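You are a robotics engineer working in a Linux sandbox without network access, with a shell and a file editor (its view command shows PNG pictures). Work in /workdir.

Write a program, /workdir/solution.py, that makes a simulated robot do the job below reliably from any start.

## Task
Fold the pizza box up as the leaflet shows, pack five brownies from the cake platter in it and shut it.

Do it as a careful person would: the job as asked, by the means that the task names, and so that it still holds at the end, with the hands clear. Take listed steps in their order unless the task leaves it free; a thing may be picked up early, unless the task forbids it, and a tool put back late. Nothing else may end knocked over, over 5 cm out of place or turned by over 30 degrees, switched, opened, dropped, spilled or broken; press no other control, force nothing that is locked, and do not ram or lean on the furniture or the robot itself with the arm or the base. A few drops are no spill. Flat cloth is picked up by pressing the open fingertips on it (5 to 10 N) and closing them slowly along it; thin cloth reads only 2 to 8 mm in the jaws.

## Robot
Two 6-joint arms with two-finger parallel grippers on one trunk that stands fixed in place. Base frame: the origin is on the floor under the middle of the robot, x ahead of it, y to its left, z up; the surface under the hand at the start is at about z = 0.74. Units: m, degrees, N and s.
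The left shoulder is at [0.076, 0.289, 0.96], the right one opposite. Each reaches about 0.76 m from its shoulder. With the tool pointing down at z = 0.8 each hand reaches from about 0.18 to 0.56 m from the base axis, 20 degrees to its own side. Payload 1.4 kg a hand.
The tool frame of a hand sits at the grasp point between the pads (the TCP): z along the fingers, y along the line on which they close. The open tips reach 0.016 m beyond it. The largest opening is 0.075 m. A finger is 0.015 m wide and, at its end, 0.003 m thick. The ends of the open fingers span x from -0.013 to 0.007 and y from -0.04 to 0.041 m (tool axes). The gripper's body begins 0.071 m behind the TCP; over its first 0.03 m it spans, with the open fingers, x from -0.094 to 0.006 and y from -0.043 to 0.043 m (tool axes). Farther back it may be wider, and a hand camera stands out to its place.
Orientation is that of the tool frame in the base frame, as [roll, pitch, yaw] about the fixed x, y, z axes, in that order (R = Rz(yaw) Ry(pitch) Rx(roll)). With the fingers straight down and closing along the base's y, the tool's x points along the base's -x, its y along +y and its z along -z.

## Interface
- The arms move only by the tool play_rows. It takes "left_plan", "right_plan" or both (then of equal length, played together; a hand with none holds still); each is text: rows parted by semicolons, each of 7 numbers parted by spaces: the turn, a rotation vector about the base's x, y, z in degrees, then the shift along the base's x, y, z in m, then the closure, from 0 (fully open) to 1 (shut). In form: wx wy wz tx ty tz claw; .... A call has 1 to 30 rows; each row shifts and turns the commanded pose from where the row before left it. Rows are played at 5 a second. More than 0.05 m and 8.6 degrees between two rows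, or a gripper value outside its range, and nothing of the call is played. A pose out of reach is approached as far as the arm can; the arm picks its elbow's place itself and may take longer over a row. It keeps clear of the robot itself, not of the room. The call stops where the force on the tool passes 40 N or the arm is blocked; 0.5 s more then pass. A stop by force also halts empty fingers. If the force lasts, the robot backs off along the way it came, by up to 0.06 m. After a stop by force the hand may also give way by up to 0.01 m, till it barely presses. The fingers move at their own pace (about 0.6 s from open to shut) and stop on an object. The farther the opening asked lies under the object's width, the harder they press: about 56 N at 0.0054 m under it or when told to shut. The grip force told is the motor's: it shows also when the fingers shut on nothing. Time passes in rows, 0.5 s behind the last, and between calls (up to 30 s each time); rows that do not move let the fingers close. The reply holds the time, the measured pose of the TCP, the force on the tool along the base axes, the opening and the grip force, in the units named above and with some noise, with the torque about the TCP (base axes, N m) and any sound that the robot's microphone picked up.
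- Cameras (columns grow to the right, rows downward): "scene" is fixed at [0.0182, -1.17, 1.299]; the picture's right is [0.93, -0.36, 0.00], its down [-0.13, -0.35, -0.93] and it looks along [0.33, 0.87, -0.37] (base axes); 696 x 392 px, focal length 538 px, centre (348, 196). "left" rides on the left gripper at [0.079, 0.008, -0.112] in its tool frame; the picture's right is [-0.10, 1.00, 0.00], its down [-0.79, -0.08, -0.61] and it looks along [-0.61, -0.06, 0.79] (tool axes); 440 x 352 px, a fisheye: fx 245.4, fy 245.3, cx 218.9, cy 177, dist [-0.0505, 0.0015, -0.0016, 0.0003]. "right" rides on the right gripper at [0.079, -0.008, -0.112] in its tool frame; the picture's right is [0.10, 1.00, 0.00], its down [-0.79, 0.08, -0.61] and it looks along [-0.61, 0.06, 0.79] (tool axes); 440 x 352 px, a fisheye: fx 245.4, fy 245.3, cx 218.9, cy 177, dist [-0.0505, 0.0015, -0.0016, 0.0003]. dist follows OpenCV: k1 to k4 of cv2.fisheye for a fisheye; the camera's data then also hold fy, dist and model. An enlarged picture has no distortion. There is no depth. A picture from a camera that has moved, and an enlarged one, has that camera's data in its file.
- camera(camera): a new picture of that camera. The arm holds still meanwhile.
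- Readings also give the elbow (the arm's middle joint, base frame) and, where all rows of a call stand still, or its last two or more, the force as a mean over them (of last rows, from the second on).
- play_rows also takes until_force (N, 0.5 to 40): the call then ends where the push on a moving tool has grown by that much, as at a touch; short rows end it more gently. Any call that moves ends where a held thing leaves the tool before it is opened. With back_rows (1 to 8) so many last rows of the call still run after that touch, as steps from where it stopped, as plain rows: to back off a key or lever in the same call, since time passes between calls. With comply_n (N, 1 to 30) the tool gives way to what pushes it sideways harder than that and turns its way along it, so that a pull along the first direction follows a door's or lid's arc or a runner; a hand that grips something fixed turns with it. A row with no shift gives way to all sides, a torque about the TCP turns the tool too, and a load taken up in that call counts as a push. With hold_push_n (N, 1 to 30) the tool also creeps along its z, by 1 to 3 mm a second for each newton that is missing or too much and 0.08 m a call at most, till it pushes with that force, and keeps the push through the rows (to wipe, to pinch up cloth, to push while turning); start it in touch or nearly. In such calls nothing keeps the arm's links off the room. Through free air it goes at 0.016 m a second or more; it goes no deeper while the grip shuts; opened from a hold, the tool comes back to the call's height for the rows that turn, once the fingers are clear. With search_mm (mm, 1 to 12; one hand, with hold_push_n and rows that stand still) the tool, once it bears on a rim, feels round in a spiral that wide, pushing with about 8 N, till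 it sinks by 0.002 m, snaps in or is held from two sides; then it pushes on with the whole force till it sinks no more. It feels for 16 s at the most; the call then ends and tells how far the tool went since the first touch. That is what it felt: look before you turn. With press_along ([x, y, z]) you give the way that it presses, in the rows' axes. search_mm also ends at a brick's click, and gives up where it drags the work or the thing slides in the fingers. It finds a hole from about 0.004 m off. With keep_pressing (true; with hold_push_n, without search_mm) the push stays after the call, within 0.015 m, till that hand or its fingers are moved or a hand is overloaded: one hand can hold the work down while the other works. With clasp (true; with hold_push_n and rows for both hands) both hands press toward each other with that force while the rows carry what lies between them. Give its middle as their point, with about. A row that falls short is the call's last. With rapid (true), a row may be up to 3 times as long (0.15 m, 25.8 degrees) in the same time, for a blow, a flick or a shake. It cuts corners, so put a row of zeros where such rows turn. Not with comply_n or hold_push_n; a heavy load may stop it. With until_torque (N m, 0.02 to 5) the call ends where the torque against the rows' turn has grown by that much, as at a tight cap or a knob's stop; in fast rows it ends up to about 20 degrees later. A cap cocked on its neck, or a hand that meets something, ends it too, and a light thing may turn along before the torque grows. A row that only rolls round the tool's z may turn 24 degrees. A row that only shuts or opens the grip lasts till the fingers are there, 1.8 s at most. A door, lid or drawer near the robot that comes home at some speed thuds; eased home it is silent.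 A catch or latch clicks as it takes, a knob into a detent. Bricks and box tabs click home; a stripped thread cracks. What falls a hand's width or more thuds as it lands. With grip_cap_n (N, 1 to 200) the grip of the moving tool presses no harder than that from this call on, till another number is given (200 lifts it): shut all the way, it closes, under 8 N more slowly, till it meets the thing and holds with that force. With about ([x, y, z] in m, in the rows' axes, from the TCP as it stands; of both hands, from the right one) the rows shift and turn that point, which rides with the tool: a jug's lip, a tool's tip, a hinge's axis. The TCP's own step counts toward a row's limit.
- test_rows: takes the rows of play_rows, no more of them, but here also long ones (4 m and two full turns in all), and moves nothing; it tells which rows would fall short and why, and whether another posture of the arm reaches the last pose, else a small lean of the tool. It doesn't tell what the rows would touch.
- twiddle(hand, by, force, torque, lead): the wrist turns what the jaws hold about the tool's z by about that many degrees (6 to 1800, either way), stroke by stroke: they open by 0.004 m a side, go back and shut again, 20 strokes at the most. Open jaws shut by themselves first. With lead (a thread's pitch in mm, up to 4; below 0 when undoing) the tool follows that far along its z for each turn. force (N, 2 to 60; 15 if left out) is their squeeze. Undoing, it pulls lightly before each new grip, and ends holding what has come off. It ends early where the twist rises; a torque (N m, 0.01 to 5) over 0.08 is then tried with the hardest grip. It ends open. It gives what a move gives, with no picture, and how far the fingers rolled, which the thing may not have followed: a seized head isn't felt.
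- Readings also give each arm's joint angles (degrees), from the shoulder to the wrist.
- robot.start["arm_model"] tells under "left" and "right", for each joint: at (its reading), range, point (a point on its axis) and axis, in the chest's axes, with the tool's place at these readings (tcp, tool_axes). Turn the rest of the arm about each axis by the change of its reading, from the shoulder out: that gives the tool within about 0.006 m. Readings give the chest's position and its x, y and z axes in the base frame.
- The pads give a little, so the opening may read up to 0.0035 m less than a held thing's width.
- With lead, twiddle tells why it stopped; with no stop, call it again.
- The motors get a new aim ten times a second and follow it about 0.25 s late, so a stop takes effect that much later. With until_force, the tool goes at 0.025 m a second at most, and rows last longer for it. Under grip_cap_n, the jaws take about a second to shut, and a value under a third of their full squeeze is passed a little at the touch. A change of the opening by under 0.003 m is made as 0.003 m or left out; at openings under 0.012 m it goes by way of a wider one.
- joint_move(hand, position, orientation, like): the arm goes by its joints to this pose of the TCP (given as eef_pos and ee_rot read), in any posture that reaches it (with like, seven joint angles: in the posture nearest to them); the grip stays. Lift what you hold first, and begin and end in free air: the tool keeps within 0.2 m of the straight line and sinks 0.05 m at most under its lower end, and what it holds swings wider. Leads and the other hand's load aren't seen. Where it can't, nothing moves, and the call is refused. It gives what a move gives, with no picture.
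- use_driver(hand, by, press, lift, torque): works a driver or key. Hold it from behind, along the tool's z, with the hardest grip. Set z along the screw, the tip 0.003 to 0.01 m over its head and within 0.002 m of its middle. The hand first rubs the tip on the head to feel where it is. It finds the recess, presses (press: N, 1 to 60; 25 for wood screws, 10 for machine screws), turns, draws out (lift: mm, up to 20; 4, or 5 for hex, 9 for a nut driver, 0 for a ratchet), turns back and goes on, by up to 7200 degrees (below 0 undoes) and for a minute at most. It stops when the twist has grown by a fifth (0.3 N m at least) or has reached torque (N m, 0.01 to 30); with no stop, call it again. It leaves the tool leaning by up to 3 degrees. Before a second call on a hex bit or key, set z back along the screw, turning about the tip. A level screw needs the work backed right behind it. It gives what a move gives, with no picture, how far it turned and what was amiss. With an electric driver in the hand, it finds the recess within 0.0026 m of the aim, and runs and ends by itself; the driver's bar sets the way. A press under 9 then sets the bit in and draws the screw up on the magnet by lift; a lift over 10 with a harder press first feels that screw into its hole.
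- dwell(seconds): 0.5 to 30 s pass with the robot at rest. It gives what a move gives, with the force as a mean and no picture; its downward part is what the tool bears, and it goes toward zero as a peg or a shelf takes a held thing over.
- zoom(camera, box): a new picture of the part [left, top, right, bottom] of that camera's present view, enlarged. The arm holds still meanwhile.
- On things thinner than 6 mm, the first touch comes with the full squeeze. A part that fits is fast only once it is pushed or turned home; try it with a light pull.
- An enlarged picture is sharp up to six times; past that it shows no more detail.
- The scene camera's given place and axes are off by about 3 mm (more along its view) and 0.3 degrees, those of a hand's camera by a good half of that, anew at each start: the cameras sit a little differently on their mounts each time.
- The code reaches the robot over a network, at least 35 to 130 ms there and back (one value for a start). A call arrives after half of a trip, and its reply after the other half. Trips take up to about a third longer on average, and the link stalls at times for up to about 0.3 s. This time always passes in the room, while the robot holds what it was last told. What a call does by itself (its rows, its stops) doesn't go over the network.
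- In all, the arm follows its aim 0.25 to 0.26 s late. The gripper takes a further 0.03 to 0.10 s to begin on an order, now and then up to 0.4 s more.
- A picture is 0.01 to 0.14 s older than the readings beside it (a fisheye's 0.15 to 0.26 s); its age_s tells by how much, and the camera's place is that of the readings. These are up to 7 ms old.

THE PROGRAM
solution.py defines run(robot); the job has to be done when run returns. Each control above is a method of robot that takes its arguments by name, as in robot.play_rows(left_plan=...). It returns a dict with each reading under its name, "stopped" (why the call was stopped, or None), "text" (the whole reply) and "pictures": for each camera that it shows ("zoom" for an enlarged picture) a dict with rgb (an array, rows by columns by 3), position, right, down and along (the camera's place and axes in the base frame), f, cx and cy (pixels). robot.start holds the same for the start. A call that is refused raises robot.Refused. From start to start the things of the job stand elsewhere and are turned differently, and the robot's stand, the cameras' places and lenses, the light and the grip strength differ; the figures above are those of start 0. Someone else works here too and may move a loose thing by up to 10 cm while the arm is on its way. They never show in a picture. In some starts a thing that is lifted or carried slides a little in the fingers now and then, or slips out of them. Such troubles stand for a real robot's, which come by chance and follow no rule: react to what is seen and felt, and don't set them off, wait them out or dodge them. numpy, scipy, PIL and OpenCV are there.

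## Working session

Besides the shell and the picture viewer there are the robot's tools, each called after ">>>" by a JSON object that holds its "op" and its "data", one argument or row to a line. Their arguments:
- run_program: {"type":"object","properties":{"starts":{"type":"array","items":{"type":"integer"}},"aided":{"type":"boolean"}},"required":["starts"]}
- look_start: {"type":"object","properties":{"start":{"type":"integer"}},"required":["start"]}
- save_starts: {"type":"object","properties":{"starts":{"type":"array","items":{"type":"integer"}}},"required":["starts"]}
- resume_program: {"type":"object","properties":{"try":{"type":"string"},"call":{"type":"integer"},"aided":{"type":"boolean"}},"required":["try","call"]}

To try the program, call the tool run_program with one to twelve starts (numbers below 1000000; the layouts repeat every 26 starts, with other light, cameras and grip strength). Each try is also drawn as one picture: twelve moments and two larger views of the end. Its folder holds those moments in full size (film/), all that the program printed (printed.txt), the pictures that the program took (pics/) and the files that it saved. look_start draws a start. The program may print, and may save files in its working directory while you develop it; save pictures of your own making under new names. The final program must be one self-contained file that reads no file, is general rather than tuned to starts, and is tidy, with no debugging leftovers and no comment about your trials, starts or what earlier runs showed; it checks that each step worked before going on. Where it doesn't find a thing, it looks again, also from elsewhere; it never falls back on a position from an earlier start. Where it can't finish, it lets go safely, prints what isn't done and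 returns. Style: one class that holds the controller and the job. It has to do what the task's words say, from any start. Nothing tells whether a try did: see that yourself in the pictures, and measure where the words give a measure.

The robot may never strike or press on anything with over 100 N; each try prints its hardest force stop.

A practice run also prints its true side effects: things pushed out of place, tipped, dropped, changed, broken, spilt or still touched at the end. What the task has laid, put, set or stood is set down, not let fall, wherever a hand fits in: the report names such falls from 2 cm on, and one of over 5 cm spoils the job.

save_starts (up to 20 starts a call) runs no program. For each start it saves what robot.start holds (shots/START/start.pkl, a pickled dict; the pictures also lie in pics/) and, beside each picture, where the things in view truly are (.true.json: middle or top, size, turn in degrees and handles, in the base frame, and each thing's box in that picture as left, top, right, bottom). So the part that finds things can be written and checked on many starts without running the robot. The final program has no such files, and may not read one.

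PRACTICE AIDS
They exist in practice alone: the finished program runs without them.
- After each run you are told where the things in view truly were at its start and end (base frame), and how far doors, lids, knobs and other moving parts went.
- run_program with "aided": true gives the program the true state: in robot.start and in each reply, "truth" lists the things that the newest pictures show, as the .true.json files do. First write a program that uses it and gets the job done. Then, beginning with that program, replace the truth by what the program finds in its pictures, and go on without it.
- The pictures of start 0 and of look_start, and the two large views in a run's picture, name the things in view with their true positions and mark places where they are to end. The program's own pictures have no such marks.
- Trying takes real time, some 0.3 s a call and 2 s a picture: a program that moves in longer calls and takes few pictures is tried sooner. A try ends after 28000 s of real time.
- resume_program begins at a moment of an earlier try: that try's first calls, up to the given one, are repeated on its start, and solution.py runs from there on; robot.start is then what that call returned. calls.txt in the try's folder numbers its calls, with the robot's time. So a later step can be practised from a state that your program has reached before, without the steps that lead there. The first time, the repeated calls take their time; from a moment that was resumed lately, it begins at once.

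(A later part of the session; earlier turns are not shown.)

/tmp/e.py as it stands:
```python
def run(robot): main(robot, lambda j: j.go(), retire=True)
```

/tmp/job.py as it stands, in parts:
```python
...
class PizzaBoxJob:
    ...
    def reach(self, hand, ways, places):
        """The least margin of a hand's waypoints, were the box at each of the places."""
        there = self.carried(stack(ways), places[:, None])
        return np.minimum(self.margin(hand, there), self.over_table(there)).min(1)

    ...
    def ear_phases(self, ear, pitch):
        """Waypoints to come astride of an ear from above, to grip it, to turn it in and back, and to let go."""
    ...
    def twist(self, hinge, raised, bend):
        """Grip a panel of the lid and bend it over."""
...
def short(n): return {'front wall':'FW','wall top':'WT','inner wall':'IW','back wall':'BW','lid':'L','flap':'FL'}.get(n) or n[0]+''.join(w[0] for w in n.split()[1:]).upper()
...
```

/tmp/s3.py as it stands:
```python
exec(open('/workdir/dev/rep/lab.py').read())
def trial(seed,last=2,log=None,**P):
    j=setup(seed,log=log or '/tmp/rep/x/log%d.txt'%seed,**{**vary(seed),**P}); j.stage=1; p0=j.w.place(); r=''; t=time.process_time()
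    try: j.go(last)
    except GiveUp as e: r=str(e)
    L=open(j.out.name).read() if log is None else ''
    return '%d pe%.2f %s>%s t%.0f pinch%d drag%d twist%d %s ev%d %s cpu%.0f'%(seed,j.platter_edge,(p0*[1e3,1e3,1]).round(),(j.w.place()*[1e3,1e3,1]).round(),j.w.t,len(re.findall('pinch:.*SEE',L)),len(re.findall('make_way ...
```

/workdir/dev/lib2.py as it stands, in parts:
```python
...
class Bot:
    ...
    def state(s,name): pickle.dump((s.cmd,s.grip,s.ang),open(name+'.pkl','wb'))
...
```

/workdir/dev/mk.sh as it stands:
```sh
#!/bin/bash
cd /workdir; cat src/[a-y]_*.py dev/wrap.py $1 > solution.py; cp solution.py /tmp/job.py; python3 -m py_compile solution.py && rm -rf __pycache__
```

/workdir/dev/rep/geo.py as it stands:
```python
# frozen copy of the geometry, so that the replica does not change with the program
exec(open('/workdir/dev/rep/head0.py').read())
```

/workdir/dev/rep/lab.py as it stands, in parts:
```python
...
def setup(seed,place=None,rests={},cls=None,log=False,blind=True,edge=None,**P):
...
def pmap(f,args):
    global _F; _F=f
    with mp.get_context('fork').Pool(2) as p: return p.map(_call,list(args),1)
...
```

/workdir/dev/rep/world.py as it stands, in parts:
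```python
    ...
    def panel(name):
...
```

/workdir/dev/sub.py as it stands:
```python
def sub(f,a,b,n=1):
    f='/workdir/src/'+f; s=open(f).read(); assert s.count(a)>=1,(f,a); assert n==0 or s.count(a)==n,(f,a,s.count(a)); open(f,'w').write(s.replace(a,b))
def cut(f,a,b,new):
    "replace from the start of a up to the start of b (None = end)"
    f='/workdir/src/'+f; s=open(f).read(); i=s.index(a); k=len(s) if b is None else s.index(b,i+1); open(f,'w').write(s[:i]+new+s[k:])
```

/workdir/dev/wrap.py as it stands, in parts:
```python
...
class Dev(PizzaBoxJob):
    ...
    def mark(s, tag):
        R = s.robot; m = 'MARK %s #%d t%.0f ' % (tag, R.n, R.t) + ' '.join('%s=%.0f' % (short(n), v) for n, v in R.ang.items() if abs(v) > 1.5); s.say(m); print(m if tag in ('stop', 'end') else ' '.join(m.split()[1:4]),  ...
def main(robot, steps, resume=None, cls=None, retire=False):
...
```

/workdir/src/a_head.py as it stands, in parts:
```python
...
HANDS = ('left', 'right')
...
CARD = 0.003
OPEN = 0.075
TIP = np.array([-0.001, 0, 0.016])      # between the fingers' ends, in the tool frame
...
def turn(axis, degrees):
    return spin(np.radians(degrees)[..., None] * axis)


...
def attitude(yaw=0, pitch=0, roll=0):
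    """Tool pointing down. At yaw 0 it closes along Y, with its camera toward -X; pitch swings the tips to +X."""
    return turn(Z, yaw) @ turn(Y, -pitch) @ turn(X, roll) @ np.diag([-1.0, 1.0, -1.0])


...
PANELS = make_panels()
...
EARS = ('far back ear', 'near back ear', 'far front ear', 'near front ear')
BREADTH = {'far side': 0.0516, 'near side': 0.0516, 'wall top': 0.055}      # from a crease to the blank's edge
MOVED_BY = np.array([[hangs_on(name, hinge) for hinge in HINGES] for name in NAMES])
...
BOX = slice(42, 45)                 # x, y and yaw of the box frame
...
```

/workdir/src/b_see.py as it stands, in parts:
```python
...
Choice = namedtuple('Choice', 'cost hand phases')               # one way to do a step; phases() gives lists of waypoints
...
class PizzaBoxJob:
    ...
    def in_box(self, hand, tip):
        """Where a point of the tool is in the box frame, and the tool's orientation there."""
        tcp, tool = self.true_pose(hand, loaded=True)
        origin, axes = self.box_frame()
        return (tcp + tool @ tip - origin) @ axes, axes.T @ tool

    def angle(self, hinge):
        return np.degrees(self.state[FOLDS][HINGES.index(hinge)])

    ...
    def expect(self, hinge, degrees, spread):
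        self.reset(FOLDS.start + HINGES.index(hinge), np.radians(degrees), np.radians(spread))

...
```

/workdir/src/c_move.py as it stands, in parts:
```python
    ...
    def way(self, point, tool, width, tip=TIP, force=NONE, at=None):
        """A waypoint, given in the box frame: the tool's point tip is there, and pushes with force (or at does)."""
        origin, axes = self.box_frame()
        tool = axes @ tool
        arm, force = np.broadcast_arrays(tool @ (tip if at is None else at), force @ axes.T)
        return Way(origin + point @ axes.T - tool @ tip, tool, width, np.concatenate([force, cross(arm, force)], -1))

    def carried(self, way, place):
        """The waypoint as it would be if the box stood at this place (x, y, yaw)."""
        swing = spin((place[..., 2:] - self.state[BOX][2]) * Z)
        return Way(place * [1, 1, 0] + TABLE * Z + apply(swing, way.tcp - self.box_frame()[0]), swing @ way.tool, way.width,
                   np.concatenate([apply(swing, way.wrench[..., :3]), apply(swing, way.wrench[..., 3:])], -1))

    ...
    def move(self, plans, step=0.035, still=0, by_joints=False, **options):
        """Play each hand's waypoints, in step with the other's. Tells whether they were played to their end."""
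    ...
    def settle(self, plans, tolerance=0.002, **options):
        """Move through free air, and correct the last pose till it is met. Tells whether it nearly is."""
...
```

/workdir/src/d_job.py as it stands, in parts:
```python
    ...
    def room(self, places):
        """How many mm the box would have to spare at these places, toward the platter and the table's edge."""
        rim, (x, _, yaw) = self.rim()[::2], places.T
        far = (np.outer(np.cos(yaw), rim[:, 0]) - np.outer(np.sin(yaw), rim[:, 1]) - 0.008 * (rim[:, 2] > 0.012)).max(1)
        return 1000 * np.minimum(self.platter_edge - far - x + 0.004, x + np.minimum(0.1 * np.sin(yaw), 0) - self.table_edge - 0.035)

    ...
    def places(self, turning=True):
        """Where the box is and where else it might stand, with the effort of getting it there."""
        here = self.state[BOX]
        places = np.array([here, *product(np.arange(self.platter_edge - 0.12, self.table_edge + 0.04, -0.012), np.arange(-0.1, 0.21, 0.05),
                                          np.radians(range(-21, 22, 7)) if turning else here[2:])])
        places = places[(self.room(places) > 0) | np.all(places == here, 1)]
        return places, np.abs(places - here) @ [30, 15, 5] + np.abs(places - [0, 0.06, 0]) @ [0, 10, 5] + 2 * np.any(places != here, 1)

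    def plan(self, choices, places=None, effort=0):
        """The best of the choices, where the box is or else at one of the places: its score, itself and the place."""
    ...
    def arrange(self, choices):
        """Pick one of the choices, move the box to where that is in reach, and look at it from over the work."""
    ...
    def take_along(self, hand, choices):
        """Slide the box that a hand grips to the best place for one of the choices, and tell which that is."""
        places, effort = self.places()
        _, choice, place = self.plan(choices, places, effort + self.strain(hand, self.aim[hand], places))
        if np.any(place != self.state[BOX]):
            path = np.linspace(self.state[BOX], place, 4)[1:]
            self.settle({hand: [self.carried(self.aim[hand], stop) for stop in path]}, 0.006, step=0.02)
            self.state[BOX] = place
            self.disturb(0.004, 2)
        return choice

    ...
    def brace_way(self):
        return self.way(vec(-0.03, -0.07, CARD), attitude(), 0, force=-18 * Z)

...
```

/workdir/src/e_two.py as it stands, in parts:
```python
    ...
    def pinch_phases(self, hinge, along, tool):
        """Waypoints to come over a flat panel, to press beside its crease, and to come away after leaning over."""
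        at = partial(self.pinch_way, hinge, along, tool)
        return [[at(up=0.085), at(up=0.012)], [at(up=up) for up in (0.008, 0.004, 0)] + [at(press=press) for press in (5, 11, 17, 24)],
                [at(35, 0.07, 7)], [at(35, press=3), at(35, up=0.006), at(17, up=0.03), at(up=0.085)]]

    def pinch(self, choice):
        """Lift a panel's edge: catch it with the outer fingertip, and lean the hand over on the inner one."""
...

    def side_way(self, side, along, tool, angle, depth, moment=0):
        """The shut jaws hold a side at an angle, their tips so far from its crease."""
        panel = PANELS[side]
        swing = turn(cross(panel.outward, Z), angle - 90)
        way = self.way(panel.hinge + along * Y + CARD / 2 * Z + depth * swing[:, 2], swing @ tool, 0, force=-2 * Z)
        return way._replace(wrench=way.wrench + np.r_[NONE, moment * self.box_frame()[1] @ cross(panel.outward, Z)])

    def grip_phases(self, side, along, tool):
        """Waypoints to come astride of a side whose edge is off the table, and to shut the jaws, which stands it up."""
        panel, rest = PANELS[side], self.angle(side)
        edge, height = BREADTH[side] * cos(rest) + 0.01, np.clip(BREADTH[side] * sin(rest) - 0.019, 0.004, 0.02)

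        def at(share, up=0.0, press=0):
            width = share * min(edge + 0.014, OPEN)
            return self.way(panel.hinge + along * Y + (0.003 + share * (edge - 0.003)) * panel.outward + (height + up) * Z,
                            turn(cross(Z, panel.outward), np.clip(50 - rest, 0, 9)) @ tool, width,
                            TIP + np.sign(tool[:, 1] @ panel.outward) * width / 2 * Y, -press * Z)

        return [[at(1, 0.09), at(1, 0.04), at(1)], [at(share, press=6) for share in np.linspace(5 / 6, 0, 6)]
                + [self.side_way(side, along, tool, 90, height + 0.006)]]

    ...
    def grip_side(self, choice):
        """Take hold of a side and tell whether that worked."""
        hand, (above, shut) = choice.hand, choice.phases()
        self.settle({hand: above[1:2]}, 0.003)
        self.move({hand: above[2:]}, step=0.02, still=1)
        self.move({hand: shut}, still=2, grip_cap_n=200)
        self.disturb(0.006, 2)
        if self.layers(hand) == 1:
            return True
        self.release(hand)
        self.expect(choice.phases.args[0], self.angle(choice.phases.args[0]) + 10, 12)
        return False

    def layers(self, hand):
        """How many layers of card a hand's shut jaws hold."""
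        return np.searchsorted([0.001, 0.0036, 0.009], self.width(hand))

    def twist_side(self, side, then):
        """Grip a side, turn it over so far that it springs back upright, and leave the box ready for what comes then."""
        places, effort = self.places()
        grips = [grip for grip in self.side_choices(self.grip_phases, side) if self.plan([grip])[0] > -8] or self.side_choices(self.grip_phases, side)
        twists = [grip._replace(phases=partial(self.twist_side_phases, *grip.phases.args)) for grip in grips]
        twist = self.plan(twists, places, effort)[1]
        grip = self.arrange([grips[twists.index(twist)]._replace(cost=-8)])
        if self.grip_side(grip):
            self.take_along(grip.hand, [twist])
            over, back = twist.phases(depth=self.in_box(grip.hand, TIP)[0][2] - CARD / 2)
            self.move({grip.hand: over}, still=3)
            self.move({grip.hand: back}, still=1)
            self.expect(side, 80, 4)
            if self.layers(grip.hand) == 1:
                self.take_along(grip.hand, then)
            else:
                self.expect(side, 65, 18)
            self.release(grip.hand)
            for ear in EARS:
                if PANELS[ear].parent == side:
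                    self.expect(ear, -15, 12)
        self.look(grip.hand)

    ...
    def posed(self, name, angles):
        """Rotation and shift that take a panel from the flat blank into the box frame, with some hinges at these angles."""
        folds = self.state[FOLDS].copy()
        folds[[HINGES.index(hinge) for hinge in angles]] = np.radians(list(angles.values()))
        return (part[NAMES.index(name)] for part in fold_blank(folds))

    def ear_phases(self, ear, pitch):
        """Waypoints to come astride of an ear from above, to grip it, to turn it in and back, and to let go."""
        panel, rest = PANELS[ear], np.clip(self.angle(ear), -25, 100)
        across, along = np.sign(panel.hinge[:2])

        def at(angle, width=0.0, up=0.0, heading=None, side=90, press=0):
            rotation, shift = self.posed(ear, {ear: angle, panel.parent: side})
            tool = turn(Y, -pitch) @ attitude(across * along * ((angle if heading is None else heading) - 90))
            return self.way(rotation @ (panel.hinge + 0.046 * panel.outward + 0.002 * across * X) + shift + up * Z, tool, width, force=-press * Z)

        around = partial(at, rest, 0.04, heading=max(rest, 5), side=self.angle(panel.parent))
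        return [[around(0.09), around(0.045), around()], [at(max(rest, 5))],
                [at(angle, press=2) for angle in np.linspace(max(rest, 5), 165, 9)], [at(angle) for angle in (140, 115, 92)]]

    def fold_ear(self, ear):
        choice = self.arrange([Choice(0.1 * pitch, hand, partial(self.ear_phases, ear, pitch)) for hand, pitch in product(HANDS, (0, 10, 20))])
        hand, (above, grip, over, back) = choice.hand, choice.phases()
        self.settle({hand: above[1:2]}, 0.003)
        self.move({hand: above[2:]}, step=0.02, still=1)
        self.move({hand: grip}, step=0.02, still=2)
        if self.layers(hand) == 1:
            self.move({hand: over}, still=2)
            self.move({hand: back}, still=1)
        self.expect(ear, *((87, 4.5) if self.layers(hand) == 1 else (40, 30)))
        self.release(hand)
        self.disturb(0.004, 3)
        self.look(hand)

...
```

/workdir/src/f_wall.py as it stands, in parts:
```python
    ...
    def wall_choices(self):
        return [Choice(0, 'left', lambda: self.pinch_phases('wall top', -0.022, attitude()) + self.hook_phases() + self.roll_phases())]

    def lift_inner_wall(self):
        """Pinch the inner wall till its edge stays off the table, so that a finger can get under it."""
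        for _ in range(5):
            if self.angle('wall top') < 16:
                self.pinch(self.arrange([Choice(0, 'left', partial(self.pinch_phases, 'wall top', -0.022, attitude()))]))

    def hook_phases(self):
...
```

```bash
cd /workdir; sed -i "s/re.findall('pinch:.\*SEE',L)/re.findall('arrange.* [lr] (?:far|near|wall) ',L)/; s/re.findall('make_way:.\*SEE',L))\/\/2/re.findall('PLAN make_way',L))\/\/2/; s/ twist%d//; s/,len(re.findall('twist_sid:.\*SEE',L))//" /tmp/s3.py; sed -i "s/print(m if tag in ('stop', 'end') else ' '.join(m.split()\[1:4\]), end='; ')/START >= 0 and print(m if tag in ('stop', 'end') else ' '.join(m.split()[1:4]), end='; ')/" dev/wrap.py; dev/mk.sh /tmp/e.py; cat > /tmp/t.py <<'EOF'
exec(open('/tmp/s3.py').read())
print(*pmap(trial,[(s,4) for s in range(8,18)]),sep='\n')
EOF
time python3 /tmp/t.py 2>&1 | tail -20; cut -c1-150 /tmp/rep/x/log8.txt | grep -v "settle\|SEE" | awk 'NR<75' | cut -c1-130
```

```text
8 pe0.48 [287. -85.  -9.]>[312.  53.   6.] t334 pinch12 drag0 IW26 fS85 fFE-28 fBE-30 nS79 nFE80 nBE87 ev1 an ear does not stay folded in cpu38
9 pe0.53 [357.  60.   2.]>[327.  14.  12.] t395 pinch24 drag4 WT5 IW22 fS82 fFE-31 fBE-34 nS80 nFE78 nBE51 ev10 an ear does not stay folded in cpu50
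10 pe0.63 [449.  12.   8.]>[ 4065. -1953.    44.] t468 pinch24 drag5 WT6 IW20 fS76 fFE-33 fBE-34 nS76 nFE66 nBE69 ev48 the box cannot be brought to where it can be worked on cpu56
11 pe0.58 [392. -55. -12.]>[394.  48.   9.] t361 pinch23 drag5 IW26 fS82 fFE-34 fBE73 nS77 nFE82 nBE79 ev12 an ear does not stay folded in cpu46
12 pe0.53 [377.  55.   6.]>[334.  -0.  -2.] t433 pinch25 drag7 IW26 fS82 fFE-25 fBE82 nS80 nFE77 nBE81 ev2 an ear does not stay folded in cpu52
13 pe0.68 [ 476. -110.   -6.]>[-1630.   551.     5.] t569 pinch28 drag9 IW25 fS75 fFE75 fBE81 nS81 nFE-38 nBE81 ev70 the box cannot be brought to where it can be worked on cpu58
14 pe0.53 [ 338. -104.  -12.]>[310.  90. -60.] t327 pinch13 drag0 IW23 fS77 fFE74 fBE55 nS75 nFE65 nBE74 ev0 an ear does not stay folded in cpu33
15 pe0.58 [382. 102. -21.]>[394.  18.  -8.] t516 pinch25 drag7 WT4 IW27 fS80 fFE77 fBE67 nS83 nFE81 nBE-35 ev5 an ear does not stay folded in cpu63
16 pe0.58 [370.  18.  13.]>[375. -19.   1.] t365 pinch14 drag2 IW26 fS82 fFE76 fBE-34 nS73 nFE80 nBE81 ev1 an ear does not stay folded in cpu41
17 pe0.58 [391. -64.  13.]>[514.   9.  22.] t479 pinch22 drag6 WT5 IW20 fS79 fFE68 fBE70 nS77 nFE73 nBE75 ev7  cpu45
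PLAN arrange:862 s12 - r far side 0 [90.  0.  0.] cpu0.0
#1 t3 arrange:867  |r 113,-2,88 w75.0 g0 F-2,-2,1 
#3 t4 pinch:973  |r 117,1,16 w75.0 g0 F-1,0,-1 
#4 t7 pinch:974  |r 114,-1,3 w75.0 g0 F1,-1,27 
#5 t8 pinch:978  |r 114,1,1 w75.0 g0 F-1,2,22 
#6 t9 pinch:979  |r 112,-1,2 w69.8 g8 F0,-3,27 
#7 t11 pinch:984 fS=49 |r 104,1,24 w62.6 g5 F-1,-1,23 
#8 t14 pinch:986 B278,-84,-8.1 fS=20 |r 115,-2,88 w75.0 g0 F-1,-2,-1 
PLAN arrange:862 s12 - r far side 0 [90.  0.  0.] cpu0.0
#10 t16 arrange:867  |r 112,-2,88 w75.0 g0 F0,-2,-1 
#12 t17 pinch:973  |r 113,0,16 w75.0 g0 F0,-1,1 
#13 t20 pinch:974  |r 111,-1,3 w75.0 g0 F0,-1,26 
#14 t21 pinch:979  |r 111,0,3 w69.6 g8 F3,-0,26 
#15 t23 pinch:984 fS=73 |r 98,-1,21 w56.8 g3 F1,-2,21 
#16 t26 pinch:986 B269,-84,-7.2 fS=35 |r 112,0,88 w75.0 g0 F1,1,-3 
PLAN twist_sid:1049 s7 [311. -50.  -7.] r far side 0 [90.  0.  0.] cpu0.4
PLAN arrange:862 s19 - r far side 0 [90.  0.  0.] cpu0.0
#18 t28 arrange:867  |r 116,1,102 w68.1 g0 F2,1,0 
#20 t29 grip_side:1030  |r 120,2,57 w68.1 g0 F3,1,-0 
#21 t30 grip_side:1030  |r 116,-1,54 w68.1 g0 F0,1,-1 
#22 t32 grip_side:1031  |r 115,-2,14 w68.1 g0 F1,-1,-1 
#23 t35 grip_side:1032 B263,-83,-7.3 fS=88 |r 89,2,17 w2.9 g30 F-2,-1,4 
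PLAN take_alon:898 s7 [311. -50.  -7.] r far side 0 [90.  0.  0.] cpu0.0
#24 t36 take_alon:901 B298,-57,-6.7  |r 124,34,16 w1.8 g16 F4,-0,2 
#25 t38 take_alon:901 B299,-57,-7.0  |r 121,32,16 w2.9 g30 F-3,-3,6 
#26 t39 take_alon:901 B300,-56,-7.0  |r 123,34,15 w2.9 g30 F-1,-2,6 
MISS r 9
#27 t43 twist_sid:1054 B323,-45,-3.9 tilt1 fS=152 fFE=-73 fBE=-75 nS=1 nW=1 |r 99,14,13 w2.7 g28 F3,1,6 
#28 t46 twist_sid:1055 B329,-43,-7.4 fS=94 fFE=-36 fBE=-37 nS=-0 nW=-0 |r 114,11,13 w2.9 g30 F0,0,2 
PLAN take_alon:898 s7 [347. -50.   0.] l near side 0.035 [-90.   0.   0.] cpu0.5
#29 t47 take_alon:901 B353,-33,-2.2 FW=-1 fS=91 fFE=-40 |r 133,30,8 w0.8 g8 F-8,1,3 
#30 t49 take_alon:901 B345,-43,0.0 tilt1 fS=89 fFE=-38 fBE=-36 |r 129,21,7 w2.9 g30 F-2,-2,-1 
#31 t50 take_alon:901 B344,-50,0.1 tilt1 FW=0 BW=-1 fFE=-36 fW=-1 |r 126,14,9 w1.2 g14 F-9,-1,-1 
#32 t52 release:909 B344,-49,0.1 BW=0 fS=84 fW=0 |r 99,-1,97 w30.0 g0 F-2,-1,-0 
PLAN arrange:862 s11 - l near side 0.035 [-90.   0.   0.] cpu0.0
#34 t54 park:790 fS=83 |r -40,-401,223 w73.6 g0 F1,0,-2 
#35 t57 arrange:867  |l -117,33,87 w75.0 g0 F1,-2,-1 
#37 t59 pinch:973  |l -116,32,18 w75.0 g0 F-0,-1,-1 
#38 t60 pinch:973  |l -114,34,18 w75.0 g0 F1,1,-0 
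#39 t61 pinch:973  |l -118,39,11 w75.0 g0 F-3,3,1 
#40 t64 pinch:974  |l -117,37,3 w75.0 g0 F1,0,22 
#41 t65 pinch:978  |l -118,38,2 w75.0 g0 F-1,1,24 
#42 t66 pinch:979  |l -115,37,2 w68.6 g8 F-2,-2,25 
#43 t68 pinch:984 nS=50 |l -107,36,24 w61.5 g5 F-5,0,21 
#44 t71 pinch:986 B347,-51,-0.9 fFE=-31 nS=20 |l -116,33,87 w75.0 g0 F-1,2,-1 
PLAN arrange:862 s10 - l near side 0.035 [-90.   0.   0.] cpu0.0
#46 t73 arrange:867  |l -111,37,89 w75.0 g0 F2,1,0 
#48 t74 pinch:973  |l -112,34,18 w75.0 g0 F-1,2,0 
#49 t76 pinch:973  |l -114,36,11 w75.0 g0 F1,-2,-0 
#50 t77 pinch:973  |l -112,34,16 w75.0 g0 F2,-2,-1 
#51 t79 pinch:974  |l -113,35,3 w75.0 g0 F0,0,25 
#52 t80 pinch:979  |l -111,34,4 w71.5 g8 F1,-2,26 
#53 t83 pinch:984 nS=75 |l -100,33,22 w57.1 g3 F-3,0,21 
#54 t86 pinch:986 B349,-51,-1.1 fFE=-29 nS=36 |l -113,33,86 w75.0 g0 F1,1,0 
PLAN twist_sid:1049 s2 [323.   0.   0.] l near side 0 [-90. -25.   0.] cpu0.3
PLAN arrange:862 s20 - l near side 0 [-90. -25.   0.] cpu0.0
#56 t87 arrange:867  |l -115,-0,107 w63.7 g0 F-1,1,-1 
#58 t89 grip_side:1030  |l -114,-2,61 w66.7 g0 F0,0,2 
#59 t90 grip_side:1030  |l -115,-1,59 w66.7 g0 F-1,1,-1 
#60 t91 grip_side:1030  |l -115,-0,57 w66.7 g0 F1,2,2 
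#61 t93 grip_side:1031  |l -115,-1,19 w66.7 g0 F1,-0,1 
#62 t95 grip_side:1032 B348,-52,-1.5 tilt1 fW=1 nS=89 |l -99,8,12 w2.9 g30 F0,0,-0 
PLAN take_alon:898 s2 [323.   0.   0.] l near side 0 [-90. -25.   0.] cpu0.0
#63 t97 take_alon:901 B326,-1,0.1 tilt3 fS=86 fFE=-37 fW=2 nS=86 |l -126,58,14 w1.1 g13 F-8,0,-3 
#64 t98 take_alon:901 B324,0,0.4 tilt3  |l -128,58,15 w1.7 g20 F-6,1,-3 
#65 t102 twist_sid:1054 B332,-4,-0.9 tilt2 fFE=-35 nS=146 nFE=-42 nBE=-56 |l -77,1,13 w2.7 g28 F2,3,4 
#66 t105 twist_sid:1055 B318,2,-0.2 fS=83 fW=0 nS=91 nFE=-26 nBE=-28 |l -102,7,10 w2.9 g30 F1,1,1 
PLAN take_alon:898 s11 [323.   0.   0.] l cpu0.1
#67 t107 release:909 B319,2,-0.4 nS=82 |l -98,-0,98 w30.0 g0 F0,-0,0 
MARK stage2 #68 t107 fS=83 fFE=-35 fBE=-37 nS=82 nFE=-25 nBE=-27
PLAN arrange:862 s12 - l wall top -0.022 [0. 0. 0.] cpu0.0
#69 t109 arrange:867  |l -23,175,88 w75.0 g0 F-1,0,-1 
#71 t111 pinch:973  |l -25,176,15 w75.0 g0 F-1,-3,1 
#72 t112 pinch:973  |l -22,175,15 w75.0 g0 F-1,-1,-1 
real	4m34.115s
user	8m5.377s
sys	0m0.690s
```

```bash
cd /workdir; grep -A34 "MARK stage3" /tmp/rep/x/log8.txt | grep -v "SEE" | cut -c1-150; cat > /tmp/t.py <<'EOF'
exec(open('/workdir/dev/rep/lab.py').read())
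j=setup(0,(.35,.05,0),dict(fS=80,nS=80,fFE=-33,fBE=-33,nFE=-33,nBE=-33,IW=20),edge=.56); j.state[:42]=0
for x in (.33,.36,.39,.42):
  for y in (0,.05,.1):
    j.state[BOX]=x,y,0; o=''
    for ear in EARS:
        R=[(j.reach(h,sum(j.ear_phases(ear,p),[]),j.state[None,BOX])[0],h[0],p) for h in HANDS for p in (0,10,20)]; o+=' %s %3.0f%s%-2d'%(short(ear),*max(R))
    print(x,y,o)
EOF
python3 /tmp/t.py
```

```text
MARK stage3 #115 t175 WT=3 IW=27 fS=83 fFE=-35 fBE=-36 nS=81 nFE=-25 nBE=-27
PLAN arrange:862 s11 - r far back ear 0 cpu0.0
#116 t177 arrange:867  |r 120,-137,119 w41.5 g0 F-0,-1,-0 
#118 t179 fold_ear:1105  |r 119,-142,75 w41.5 g0 F-1,-0,1 
#119 t180 fold_ear:1105  |r 121,-139,75 w41.5 g0 F1,-1,1 
#120 t182 fold_ear:1106  |r 119,-141,26 w41.5 g0 F-1,-0,0 
#121 t185 fold_ear:1107 B327,-3,-3.5 fS=90 fBE=2 |r 95,-142,36 w0.8 g7 F1,0,4 
#122 t187 release:909 B325,-2,-3.8 fS=85 fBE=-31 |r 92,-143,111 w30.0 g0 F0,2,-1 
PLAN arrange:862 s-43 - l near back ear 0 cpu0.1
PLAN make_way:876 s3 [347. 200.   0.] l near back ear 0 cpu0.2
PLAN make_way:880 s12 - l near side 0 [-90.   0.   0.] cpu0.0
#124 t189 park:790 fS=83 |r 6,-447,224 w75.0 g0 F1,-0,-1 
#125 t191 make_way:882 fBE=-32 |l -105,1,107 w33.9 g0 F-2,-1,-1 
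#127 t193 grip_side:1030  |l -100,2,60 w30.9 g0 F-1,-1,0 
#128 t194 grip_side:1031  |l -96,-1,24 w30.9 g0 F2,1,-1 
#129 t197 grip_side:1032 B327,-2,-4.7 tilt4 FW=-1 fW=2 nS=86 |l -97,1,26 w2.9 g30 F2,1,-0 
PLAN take_alon:898 s4 [347. 200.   0.] l near back ear 0 cpu0.2
#130 t200 take_alon:901 B345,203,-0.5 tilt6 fFE=-33 nS=84 |l -96,197,27 w3.0 g31 F-1,1,-1 
#131 t202 release:909 B345,203,-0.6 fW=0 nS=81 |l -102,1,111 w30.0 g0 F-0,3,-1 
PLAN arrange:862 s9 - l near back ear 0 cpu0.1
#133 t204 arrange:867  |l -119,-139,119 w39.7 g0 F-1,-0,1 
#135 t205 fold_ear:1105  |l -118,-139,76 w39.7 g0 F-0,2,-0 
#136 t207 fold_ear:1105  |l -119,-139,74 w39.7 g0 F-0,2,-1 
#137 t208 fold_ear:1106  |l -119,-139,31 w39.7 g0 F-0,1,0 
#138 t210 fold_ear:1107 B344,204,0.1 fFE=-35 nS=90 nBE=3 |l -95,-146,34 w1.1 g11 F-2,-1,3 
#140 t218 fold_ear:1109 B330,200,2.6 FW=0 nS=92 nBE=161 |l -90,-50,35 w2.7 g28 F-0,2,2 
#141 t222 fold_ear:1110 B331,202,1.7 nS=90 nBE=89 |l -52,-98,35 w2.8 g29 F1,1,2 
#142 t224 release:909 B331,202,1.6 nS=81 |l -50,-101,120 w30.0 g0 F1,-3,-2 
PLAN arrange:862 s5 - l far front ear 0 cpu0.1
0.33 0  fBE  14r0  nBE -22l0  fFE  14l0  nFE -22r0 
0.33 0.05  fBE   8r0  nBE -20l0  fFE  20l0  nFE -22l0 
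0.33 0.1  fBE   3r0  nBE -20l0  fFE  27l0  nFE -32l0 
0.36 0  fBE  16r0  nBE   0r0  fFE  16l0  nFE   0l0 
0.36 0.05  fBE   9r0  nBE  -6l0  fFE  21l0  nFE   8l0 
0.36 0.1  fBE   3r10 nBE  -0l0  fFE  27l10 nFE  -2l0 
0.39 0  fBE  16r10 nBE   4r0  fFE  16l10 nFE   4l0 
0.39 0.05  fBE  10r10 nBE  -3l0  fFE  22l10 nFE  15l0 
0.39 0.1  fBE   5r20 nBE   3l0  fFE  24l20 nFE  28l0 
0.42 0  fBE  -6r20 nBE   7r0  fFE  -6l20 nFE   7l0 
0.42 0.05  fBE  -6r20 nBE   1l0  fFE  -6l20 nFE  17l0 
0.42 0.1  fBE  -6r20 nBE   6l0  fFE  -6l20 nFE  29l0 
```

```bash
cd /workdir; sed -n 8,62p dev/rep/world.py | cut -c1-330; grep -n "def advance" -A26 dev/rep/world.py | cut -c1-300; grep -n "def reply" -A14 dev/rep/world.py | cut -c1-300
```

```text
def f(a): return ' '.join('%.6g' % v for v in np.ravel(a))
def prism(o, z0=-CARD / 2, z1=CARD / 2): return np.r_[np.c_[o[:, :2], [z0] * len(o)], np.c_[o[:, :2], [z1] * len(o)]]
def rect(x0, x1, y0, y1): return np.array([(x0, y0), (x1, y0), (x1, y1), (x0, y1)])
def layout(n):
    d = '/workdir/shots/%d' % (n % 26); s = pickle.load(open(d + '/start.pkl', 'rb'))
    T = {}
    for p in glob.glob(d + '/**/*.true.json', recursive=True):
        for t in json.load(open(p))['things']: T[t['name'], tuple(t.get('centre', ()))] = t
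    T = list(T.values()); b = [t for t in T if t['name'] == 'pizza box'][0]
    return s, vec(*b['centre'][:2], (b['yaw'] + 360) % 360 - 180), [vec(*t['centre'][:2], t['yaw']) for t in T if t['name'] == 'brownie']
def build(P, roots, brownies):
    meshes = []
    def mesh(v, cls, name='', mass=None):
        meshes.append('<mesh name="m%d" vertex="%s"/>' % (len(meshes), f(v)))
        return '<geom type="mesh" mesh="m%d" class="%s" %s %s/>' % (len(meshes) - 1, cls, 'name="%s"' % name if name else '', '' if mass is None else 'mass="%g"' % mass)
    def box(x0, x1, y0, y1, cls, z0=-CARD / 2, z1=CARD / 2, extra=''):
        return '<geom type="box" class="%s" pos="%s" size="%s" %s/>' % (cls, f([(x0 + x1) / 2, (y0 + y1) / 2, (z0 + z1) / 2]), f(np.abs([x1 - x0, y1 - y0, z1 - z0]) / 2), extra)
    def panel(name):
        p = PANELS[name]; o = p.outline[:, :2] - p.hinge[:2]; s0, s1 = P['slot']
        if name == 'floor':
            g = box(-.0964, .0964, -.1015, s0, 'card') + box(-.0964, .0964, s1, .1015, 'card') + ''.join(box(a, b, s0, s1, 'card') for a, b in ((-.0964, -.074), (-.033, .033), (.074, .0964)))
        elif name == 'inner wall':
            g = box(-.094, .094, 0, .0482, 'card') + ''.join(box(k * .037, k * .07, .0482, .0512, 'card') for k in (1, -1))
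        elif len(o) == 4 and name != 'flap': g = box(o[:, 0].min(), o[:, 0].max(), o[:, 1].min(), o[:, 1].max(), 'card')
        else: g = mesh(prism(o), 'card')
        if p.parent is None: head = '<body name="floor" pos="0.4 0 0.7415"><freejoint name="box"/>'
        else:
            L = LENGTH.get(name) or LENGTH[name.split()[-1]]
            head = '<body name="%s" pos="%s"><joint name="%s" axis="%s" damping="%g" armature="%g" range="%s" solreflimit="0.006 1" solimplimit="0.99 0.999 0.01" solimpfriction="0.99 0.999 0.001" frictionloss="0.001" stiffness="0.1"/>' % (
                name, f(p.hinge - PANELS[p.parent].hinge), name, f(np.cross(p.outward, Z)), P['damp'] * L / .2, P['arm'] * (0.25 + 0.75 * L / .2), '-1.5 1.6' if name == 'wall top' else '-2.5 3.05')
        return head + g + ''.join(panel(c) for c in NAMES if PANELS[c].parent == name) + '</body>'
    def arm(h):
        I = lambda m, p: '<inertial mass="%g" pos="%s" diaginertia="%s"/>' % (m, f(p), f([m * 0.004] * 3))
        J = lambda k, ax: '<joint name="%s%d" axis="%s" armature="%g" damping="%g" frictionloss="0.1" solimpfriction="0.999 0.9999 0.001" solreffriction="0.004 1"/>' % (h, k, ax, (0.032, 0.004)[k > 2], (5, 1.2)[k > 2])
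        fore = FOREARM * vec(-np.sin(ELBOW_BEND), 0, np.cos(ELBOW_BEND)); fingers = ''
        for k in (1, -1):
            v = [(x, k * y, z) for z in (0.016, -0.066) for x in (0.007, -0.0196 + 0.6 * z) for y in (0, 0.0062 - 0.2 * z)]
            fingers += '<body name="%sf%d" gravcomp="1">%s<joint name="%sf%d" type="slide" axis="0 %d 0" range="0 0.0375" armature="0.3" damping="25" solreflimit="0.004 1" solimplimit="0.99 0.999 0.001"/>%s</body>' % (h, k, I(0.05, NONE), h, k, k, mesh(v, 'pad', '%sf%d' % (h, k)))
        body = (box(-.094, .006, -.043, .043, 'hull', -.104, -.071) + box(-.08, -.008, -.036, .036, 'hull', -.2, -.104) + box(.0, .097, -.012, .012, 'stick', -.15, -.118))
        return ('<body name="{h}0" pos="%s" gravcomp="1">%s%s<body pos="0.02 0 0" gravcomp="1">%s%s<body pos="0 0 %g" gravcomp="1">%s%s<body pos="%s" gravcomp="1">%s%s'
                '<body pos="0 0 %g" gravcomp="1">%s%s<body gravcomp="1">%s%s<body name="{h}" pos="%s" gravcomp="1">%s%s%s' + '</body>' * 7).format(h=h) % (
            f(roots[h]), I(.5, NONE), J(0, '0 0 1'), I(1.5, [0, 0, .13]), J(1, '0 1 0'), UPPER_ARM, I(1, fore / 2), J(2, '0 1 0'), f(fore), I(.45, [0, 0, .05]), J(3, '0 1 0'),
            WRIST, I(.4, NONE), J(4, '1 0 0'), I(.6, [0, 0, .06]), J(5, '0 0 1'), f(WRIST_TO_TCP), I(.1, [0, 0, -.1]), body, fingers)
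    bx = np.mean([b[0] for b in brownies]); by = np.mean([b[1] for b in brownies])
    world = box(bx - .386, bx + .5, -.8, .8, 'table', .7, TABLE, 'name="table"') + box(bx - .035, bx + .035, by - .2, by + .2, 'table', TABLE, TABLE + .007, 'name="platter"')
    for i, b in enumerate(brownies):
        world += '<body name="b%d" pos="%s" euler="0 0 %g"><freejoint/><geom class="cake" type="box" size="0.024 0.024 0.01" mass="0.04"/></body>' % (i, f([*b[:2], .757]), np.radians(b[2]))
    bodies = panel('floor') + ''.join(arm(h) for h in HANDS)
    soft = 'solref="%g 1" solimp="%g %g 0.001"' % (P['tc'], P['imp'] - .003, P['imp'])
    return '''<mujoco><compiler angle="radian"/><option timestep="%g" integrator="implicitfast" cone="elliptic" impratio="%g" noslip_iterations="%d" iterations="30" tolerance="1e-7"><flag multiccd="enable" sleep="enable"/></option>
<default><geom %s/><default class="card"><geom density="%g" friction="%g" contype="1" conaffinity="15" priority="0" rgba="0.85 0.7 0.5 1"/></default>
<default class="table"><geom friction="%g" priority="1" contype="2" conaffinity="13" rgba="0.55 0.55 0.57 1"/></default>
<default class="pad"><geom friction="%g 0.003" condim="3" priority="2" contype="4" conaffinity="11" rgba="0.12 0.12 0.12 1"/></default>
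<default class="hull"><geom friction="0.5" priority="2" contype="4" conaffinity="11" rgba="0.13 0.13 0.13 1"/></default>
<default class="stick"><geom friction="0.5" priority="2" contype="4" conaffinity="11" group="4"/></default>
128:    def advance(s, T):
129-        m, d = s.m, s.d; n = round(0.02 / s.P['dt'])
130-        for _ in range(round(T / 0.02)):
131-            while s.queue and s.queue[0][0] <= s.t + 1e-6:
132-                _, h, q, w = s.queue.pop(0)
133-                if q is not None: d.ctrl[s.act[h]] = q
134-                if w is not None and abs(w - s.wgoal[h]) > .0015: s.wgoal[h] = w if abs(w - s.wgoal[h]) > .003 or w in (0, OPEN) else s.wgoal[h] + .003 * np.sign(w - s.wgoal[h])
135-            for h in HANDS:
136-                a = s.act[h][-1] + 1; w = 2 * d.qpos[s.fq[h][0]]; v = 0.0028 if s.cap[h] > 50 else 0.0015 if s.cap[h] >= 8 else 0.0008
137-                s.wnow[h] = min(max(s.wnow[h] + min(max(s.wgoal[h] - s.wnow[h], -v), 0.0028), w - 0.0056), w + 0.0056); d.ctrl[a] = s.wnow[h] / 2; m.actuator_forcerange[a, 0] = -2 * s.cap[h] * (1.15 if s.cap[h] < 18 else 1)
138-            q = d.qpos[s.allq]; m.dof_frictionloss[s.allv] = s.fric * (1 + .3 * np.sin(170 * q + s.phase[0]) + .3 * np.sin(61 * q + s.phase[1])) * np.where(np.abs(d.qvel[s.allv]) < .002, 1.25, 1)
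139-            d.qfrc_applied[s.allv] = s.fric * .35 * np.sin(23 * q + s.phase[2])
140-            s.hinges(); mujoco.mj_step(m, d, n); s.t += 0.02
141-            if not all(s.clicked) and d.qpos[s.hq[1]] > 1.39 and d.qpos[s.hq[0]] > 1.4:
142-                o, R = s.box(); b = d.body('inner wall')
143-                for i, k in enumerate((1, -1)):
144-                    p = (b.xpos + b.xmat.reshape(3, 3) @ vec(k * .053, .0512, 0) - o) @ R
145-                    if not s.clicked[i] and p[2] < 0.0024 and p[1] > .088: s.clicked[i] = True; s.heard.append('click')
146-            if s.hook: s.hook(s)
147-    def read_q(s, h):
148-        q = s.d.qpos[s.aq[h]] - s.off[h]; return q + (s.qc[h] - q) * FLEX / (1 + FLEX)
149-    def reply(s, stopped=None, text=''):
150-        r = {'time_s': round(s.t, 3), 'stopped': stopped, 'text': text + (stopped or ''), 'chest position': s.chest, 'pictures': {}, 'truth': s.truth()}
151-        for h in HANDS:
152-            tcp, tool = forward(s.root[h], s.read_q(h))[:2]; W = s.wrench(h)
153-            r.update({h + '_eef_pos': tcp.round(4), h + '_ee_rot': Rotation.from_matrix(tool).as_euler('xyz', degrees=True).round(1), h + '_contact_force': W[:3] + s.rng.normal(size=3) * 1.3,
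154-                      h + '_ft_torque': W[3:] + s.rng.normal(size=3) * .08, h + '_grip_width': round(max(2 * s.d.qpos[s.fq[h][0]], 0), 4), h + '_gripper_force': max(0, -s.d.actuator_force[s.act[h][-1] + 1] / 2) * (s.wgoal[h] < .0745) + 56 * (s.wgoal[h] < 1e-4 and s.d.qpos[s.fq[h][0]] < 3e-4)})
149:    def reply(s, stopped=None, text=''):
150-        r = {'time_s': round(s.t, 3), 'stopped': stopped, 'text': text + (stopped or ''), 'chest position': s.chest, 'pictures': {}, 'truth': s.truth()}
151-        for h in HANDS:
152-            tcp, tool = forward(s.root[h], s.read_q(h))[:2]; W = s.wrench(h)
153-            r.update({h + '_eef_pos': tcp.round(4), h + '_ee_rot': Rotation.from_matrix(tool).as_euler('xyz', degrees=True).round(1), h + '_contact_force': W[:3] + s.rng.normal(size=3) * 1.3,
154-                      h + '_ft_torque': W[3:] + s.rng.normal(size=3) * .08, h + '_grip_width': round(max(2 * s.d.qpos[s.fq[h][0]], 0), 4), h + '_gripper_force': max(0, -s.d.actuator_force[s.act[h][-1] + 1] / 2) * (s.wgoal[h] < .0745) + 56 * (s.wgoal[h] < 1e-4 and s.d.qpos[s.fq[h][0]] < 3e-4)})
155-        if s.heard: r['heard'] = ', '.join(s.heard); r['text'] += '\nheard: ' + r['heard']; s.heard = []
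156-        return r
157-    def barred(s, h, tcp, tool):
158-        q, spare = inverse(s.root[h], tcp, tool)
159-        if spare < 0: return 'too far'
160-        bad = np.nonzero((q < JOINT_RANGE[:, 0]) | (q > JOINT_RANGE[:, 1]))[0]
161-        if len(bad): return 'joint %d at its limit' % (bad[0] + 1)
162-        def room(h, q):
163-            tcp, tool, *_, balls = forward(s.root[h], q); halves = BULK[1] + 2 * s.d.qpos[s.fq[h][0]] * np.outer(X, Y / 2)
```

```bash
cd /workdir; grep -n "equality\|<position" dev/rep/world.py | cut -c1-700; python3 - <<'EOF'
s=open('/workdir/dev/rep/world.py').read()
s=s.replace("round(max(2 * s.d.qpos[s.fq[h][0]], 0), 4)","round(max(s.d.qpos[s.fq[h]].sum(), 0), 4)").replace("s.wnow[h] + min(max(s.wgoal[h] - s.wnow[h], -v)","s.wnow[h] + min(max((s.wgoal[h] if s.wgoal[h] > 1e-4 else -.0026) - s.wnow[h], -v)").replace(" + 56 * (s.wgoal[h] < 1e-4 and s.d.qpos[s.fq[h][0]] < 3e-4)","")
open('/workdir/dev/rep/world.py','w').write(s)
exec(open('/tmp/sub.py').read())
sub('a_head.py',"'wall top': 0.055}","'inner wall': 0.0482}")
sub('f_wall.py',"self.pinch_phases('wall top', -0.022","self.pinch_phases('inner wall', -0.022")
sub('f_wall.py',"""            if self.angle('wall top') < 16:
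                self.pinch(self.arrange([Choice(0, 'left', partial(self.pinch_phases, 'wall top', -0.022, attitude()))]))
""","""            if self.angle('wall top') + self.angle('inner wall') < 13:
                self.expect('wall top', 2, 2)
                self.pinch(self.arrange([Choice(0, 'left', partial(self.pinch_phases, 'inner wall', -0.022, attitude()))]))
""")
sub('d_job.py',"""        places = places[(self.room(places) > 0) | np.all(places == here, 1)]
        return places, np.abs(places - here) @ [30, 15, 5] + np.abs(places - [0, 0.06, 0]) @ [0, 10, 5] + 2 * np.any(places != here, 1)
""","""        places = places[(self.room(places) > 0) | np.all(places == here, 1)]
        effort = np.abs(places - here) @ [30, 15, 5] + 2 * np.any(places != here, 1)
        return places, effort + np.abs(places - [0, 0.06, 0]) @ [0, 10, 5] + 0.3 * np.maximum(16 - self.room(places), 0)
""")
sub('d_job.py',"""            self.settle({hand: [self.carried(self.aim[hand], stop) for stop in path]}, 0.006, step=0.02)
""","""            self.move({hand: [self.carried(self.aim[hand], stop) for stop in path]}, step=0.02, still=1)
""")
sub('e_two.py',"""    def side_way(self, side, along, tool, angle, depth, moment=0):""","""    def side_way(self, side, along, tool, angle, depth, moment=0, press=2):""")
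sub('e_two.py',"swing @ tool, 0, force=-2 * Z)","swing @ tool, 0, force=-press * Z)")
sub('e_two.py',"90, height + 0.006)]]","90, height + 0.004, press=6)]]")
sub('e_two.py',"""        if self.layers(hand) == 1:
            return True
""","""        if self.layers(hand) == 1:
            self.move({hand: [self.side_way(*choice.phases.args, 90, self.depth(hand))]})
            return True
""")
sub('e_two.py',"""    def layers(self, hand):""","""    def depth(self, hand):
        """How far the fingertips are over the crease of the upright side that they grip."""
        return self.in_box(hand, TIP)[0][2] - CARD / 2

    def layers(self, hand):""")
sub('e_two.py',"""            self.take_along(grip.hand, [twist])
            over, back = twist.phases(depth=self.in_box(grip.hand, TIP)[0][2] - CARD / 2)
""","""            depth = self.depth(grip.hand)
            self.take_along(grip.hand, [twist])
            over, back = twist.phases(depth=depth)
""")
sub('e_two.py',"""        panel, rest = PANELS[ear], np.clip(self.angle(ear), -25, 100)""","""        panel, rest = PANELS[ear], np.clip(self.angle(ear), 5, 100)""")
cut('e_two.py',"        def at(angle, width=0.0, up=0.0, heading","    def fold_ear(self",'''        def at(angle, width=0.0, up=0.0, press=0):
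            rotation, shift = self.posed(ear, {ear: angle, panel.parent: 90})
            spot = rotation @ (panel.hinge + 0.046 * panel.outward + 0.002 * across * X) + shift
            return self.way(spot + up * Z + 0.012 * (width > 0) * (rest < 20) * across * X,
                            turn(Y, -pitch) @ attitude(across * along * (angle - 90)), width, force=-press * Z)

        around = partial(at, rest, OPEN if rest < 20 else 0.04)
        return [[around(0.09), around(0.045), around()], [at(rest)],
                [at(angle, press=2) for angle in np.linspace(rest, 165, 9)], [at(angle) for angle in (140, 115, 92)]]

''')
sub('e_two.py',"product(HANDS, (0, 10, 20))","product(HANDS, (0, -10, 10, 20))")
sub('e_two.py',"Choice(0.1 * pitch, hand, partial(self.ear_phases","Choice(0.2 * abs(pitch), hand, partial(self.ear_phases")
EOF
dev/mk.sh /tmp/e.py; cat > /tmp/t.py <<'EOF'
exec(open('/workdir/dev/rep/lab.py').read())
j=setup(0,(.35,.05,0),dict(fS=80,nS=80,fFE=-33,fBE=-33,nFE=-33,nBE=-33,IW=20),edge=.56); j.state[:42]=0
for x,yaw in ((.33,0),(.345,0),(.355,-7),(.36,0),(.38,0),(.40,0)):
  for y in (0,.03,.06,.1):
    j.state[BOX]=x,y,np.radians(yaw); o=''
    for ear in EARS:
        R=[(j.reach(h,sum(j.ear_phases(ear,p),[]),j.state[None,BOX])[0],h[0],p) for h in HANDS for p in (0,-10,10,20)]; o+=' %s %3.0f%s%-3d'%(short(ear),*max(R))
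    print(x,y,yaw,o,'wall %.0f brace %.0f'%(j.reach('left',sum(j.wall_choices()[0].phases(),[]),j.state[None,BOX])[0],j.reach('right',[j.brace_way()],j.state[None,BOX])[0]))
EOF
python3 /tmp/t.py
```

```text
64:<asset>%s</asset><worldbody>%s%s</worldbody><equality>%s</equality><actuator>%s</actuator></mujoco>''' % (
67:        ''.join(''.join('<position joint="%s%d" kp="%g"/>' % (h, k, STIFFNESS[k] / (1 + FLEX)) for k in range(6)) + '<position joint="%sf1" kp="41500" kv="150" forcerange="-112 112"/>' % h for h in HANDS))
0.33 0 0  fBE  14r0   nBE  -8r-10 fFE  14l0   nFE  -8l-10 wall 20 brace 27
0.33 0.03 0  fBE  10r0   nBE  -6r-10 fFE  17l0   nFE  -8l-10 wall 23 brace 27
0.33 0.06 0  fBE   7r0   nBE  -6l-10 fFE  21l0   nFE -13l-10 wall 21 brace 27
0.33 0.1 0  fBE   3r0   nBE  -6l-10 fFE  27l0   nFE -18l-10 wall 24 brace 26
0.345 0 0  fBE  15r0   nBE   3r-10 fFE  15l0   nFE   3l-10 wall 19 brace 36
0.345 0.03 0  fBE  11r0   nBE  -3r-10 fFE  18l0   nFE   7l-10 wall 22 brace 34
0.345 0.06 0  fBE   8r0   nBE  -3l-10 fFE  22l0   nFE   2l-10 wall 25 brace 32
0.345 0.1 0  fBE   2r10  nBE   2l-10 fFE  27l10  nFE  -3l-10 wall 24 brace 29
0.355 0 -7  fBE   9r0   nBE  -8r-10 fFE  20l10  nFE  15l-10 wall 19 brace 35
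0.355 0.03 -7  fBE   5r0   nBE   1l-10 fFE  24l10  nFE  22l-10 wall 23 brace 33
0.355 0.06 -7  fBE   2r0   nBE   1l-10 fFE  28l10  nFE  28l-10 wall 22 brace 31
0.355 0.1 -7  fBE  -1l10  nBE   1l-10 fFE  33l10  nFE  25l-10 wall 15 brace 28
0.36 0 0  fBE  16r0   nBE   5r-10 fFE  16l0   nFE   5l-10 wall 17 brace 35
0.36 0.03 0  fBE  12r0   nBE  -1r-10 fFE  19l0   nFE  11l-10 wall 21 brace 33
0.36 0.06 0  fBE   7r10  nBE  -1l-10 fFE  22l10  nFE  17l-10 wall 24 brace 31
0.36 0.1 0  fBE   3r10  nBE   4l-10 fFE  27l10  nFE  12l-10 wall 23 brace 28
0.38 0 0  fBE  15r10  nBE   7r-10 fFE  15l10  nFE   7l-10 wall 15 brace 34
0.38 0.03 0  fBE  12r10  nBE   1r-10 fFE  19l10  nFE  13l-10 wall 19 brace 32
0.38 0.06 0  fBE   9r10  nBE   1l-10 fFE  23l10  nFE  19l-10 wall 23 brace 30
0.38 0.1 0  fBE   5r10  nBE   6l-10 fFE  28l10  nFE  29l-10 wall 21 brace 27
0.4 0 0  fBE  14r20  nBE   9r-10 fFE  14l20  nFE   9l-10 wall 12 brace 33
0.4 0.03 0  fBE  13r10  nBE   3r-10 fFE  14l20  nFE  14l-10 wall 17 brace 31
0.4 0.06 0  fBE  10r10  nBE  -0l0   fFE  14l20  nFE  20l-10 wall 21 brace 29
0.4 0.1 0  fBE   5r20  nBE   8l-10 fFE  14l20  nFE  29l-10 wall 20 brace 26  File "<stdin>", line 31
    sub('e_two.py',"""    def layers(self, hand):""","""    def depth(self, hand):
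                                                     ^^^^^^^^^^^^^^^^^^^^^^^^^^^^^
SyntaxError: invalid syntax. Perhaps you forgot a comma?
```

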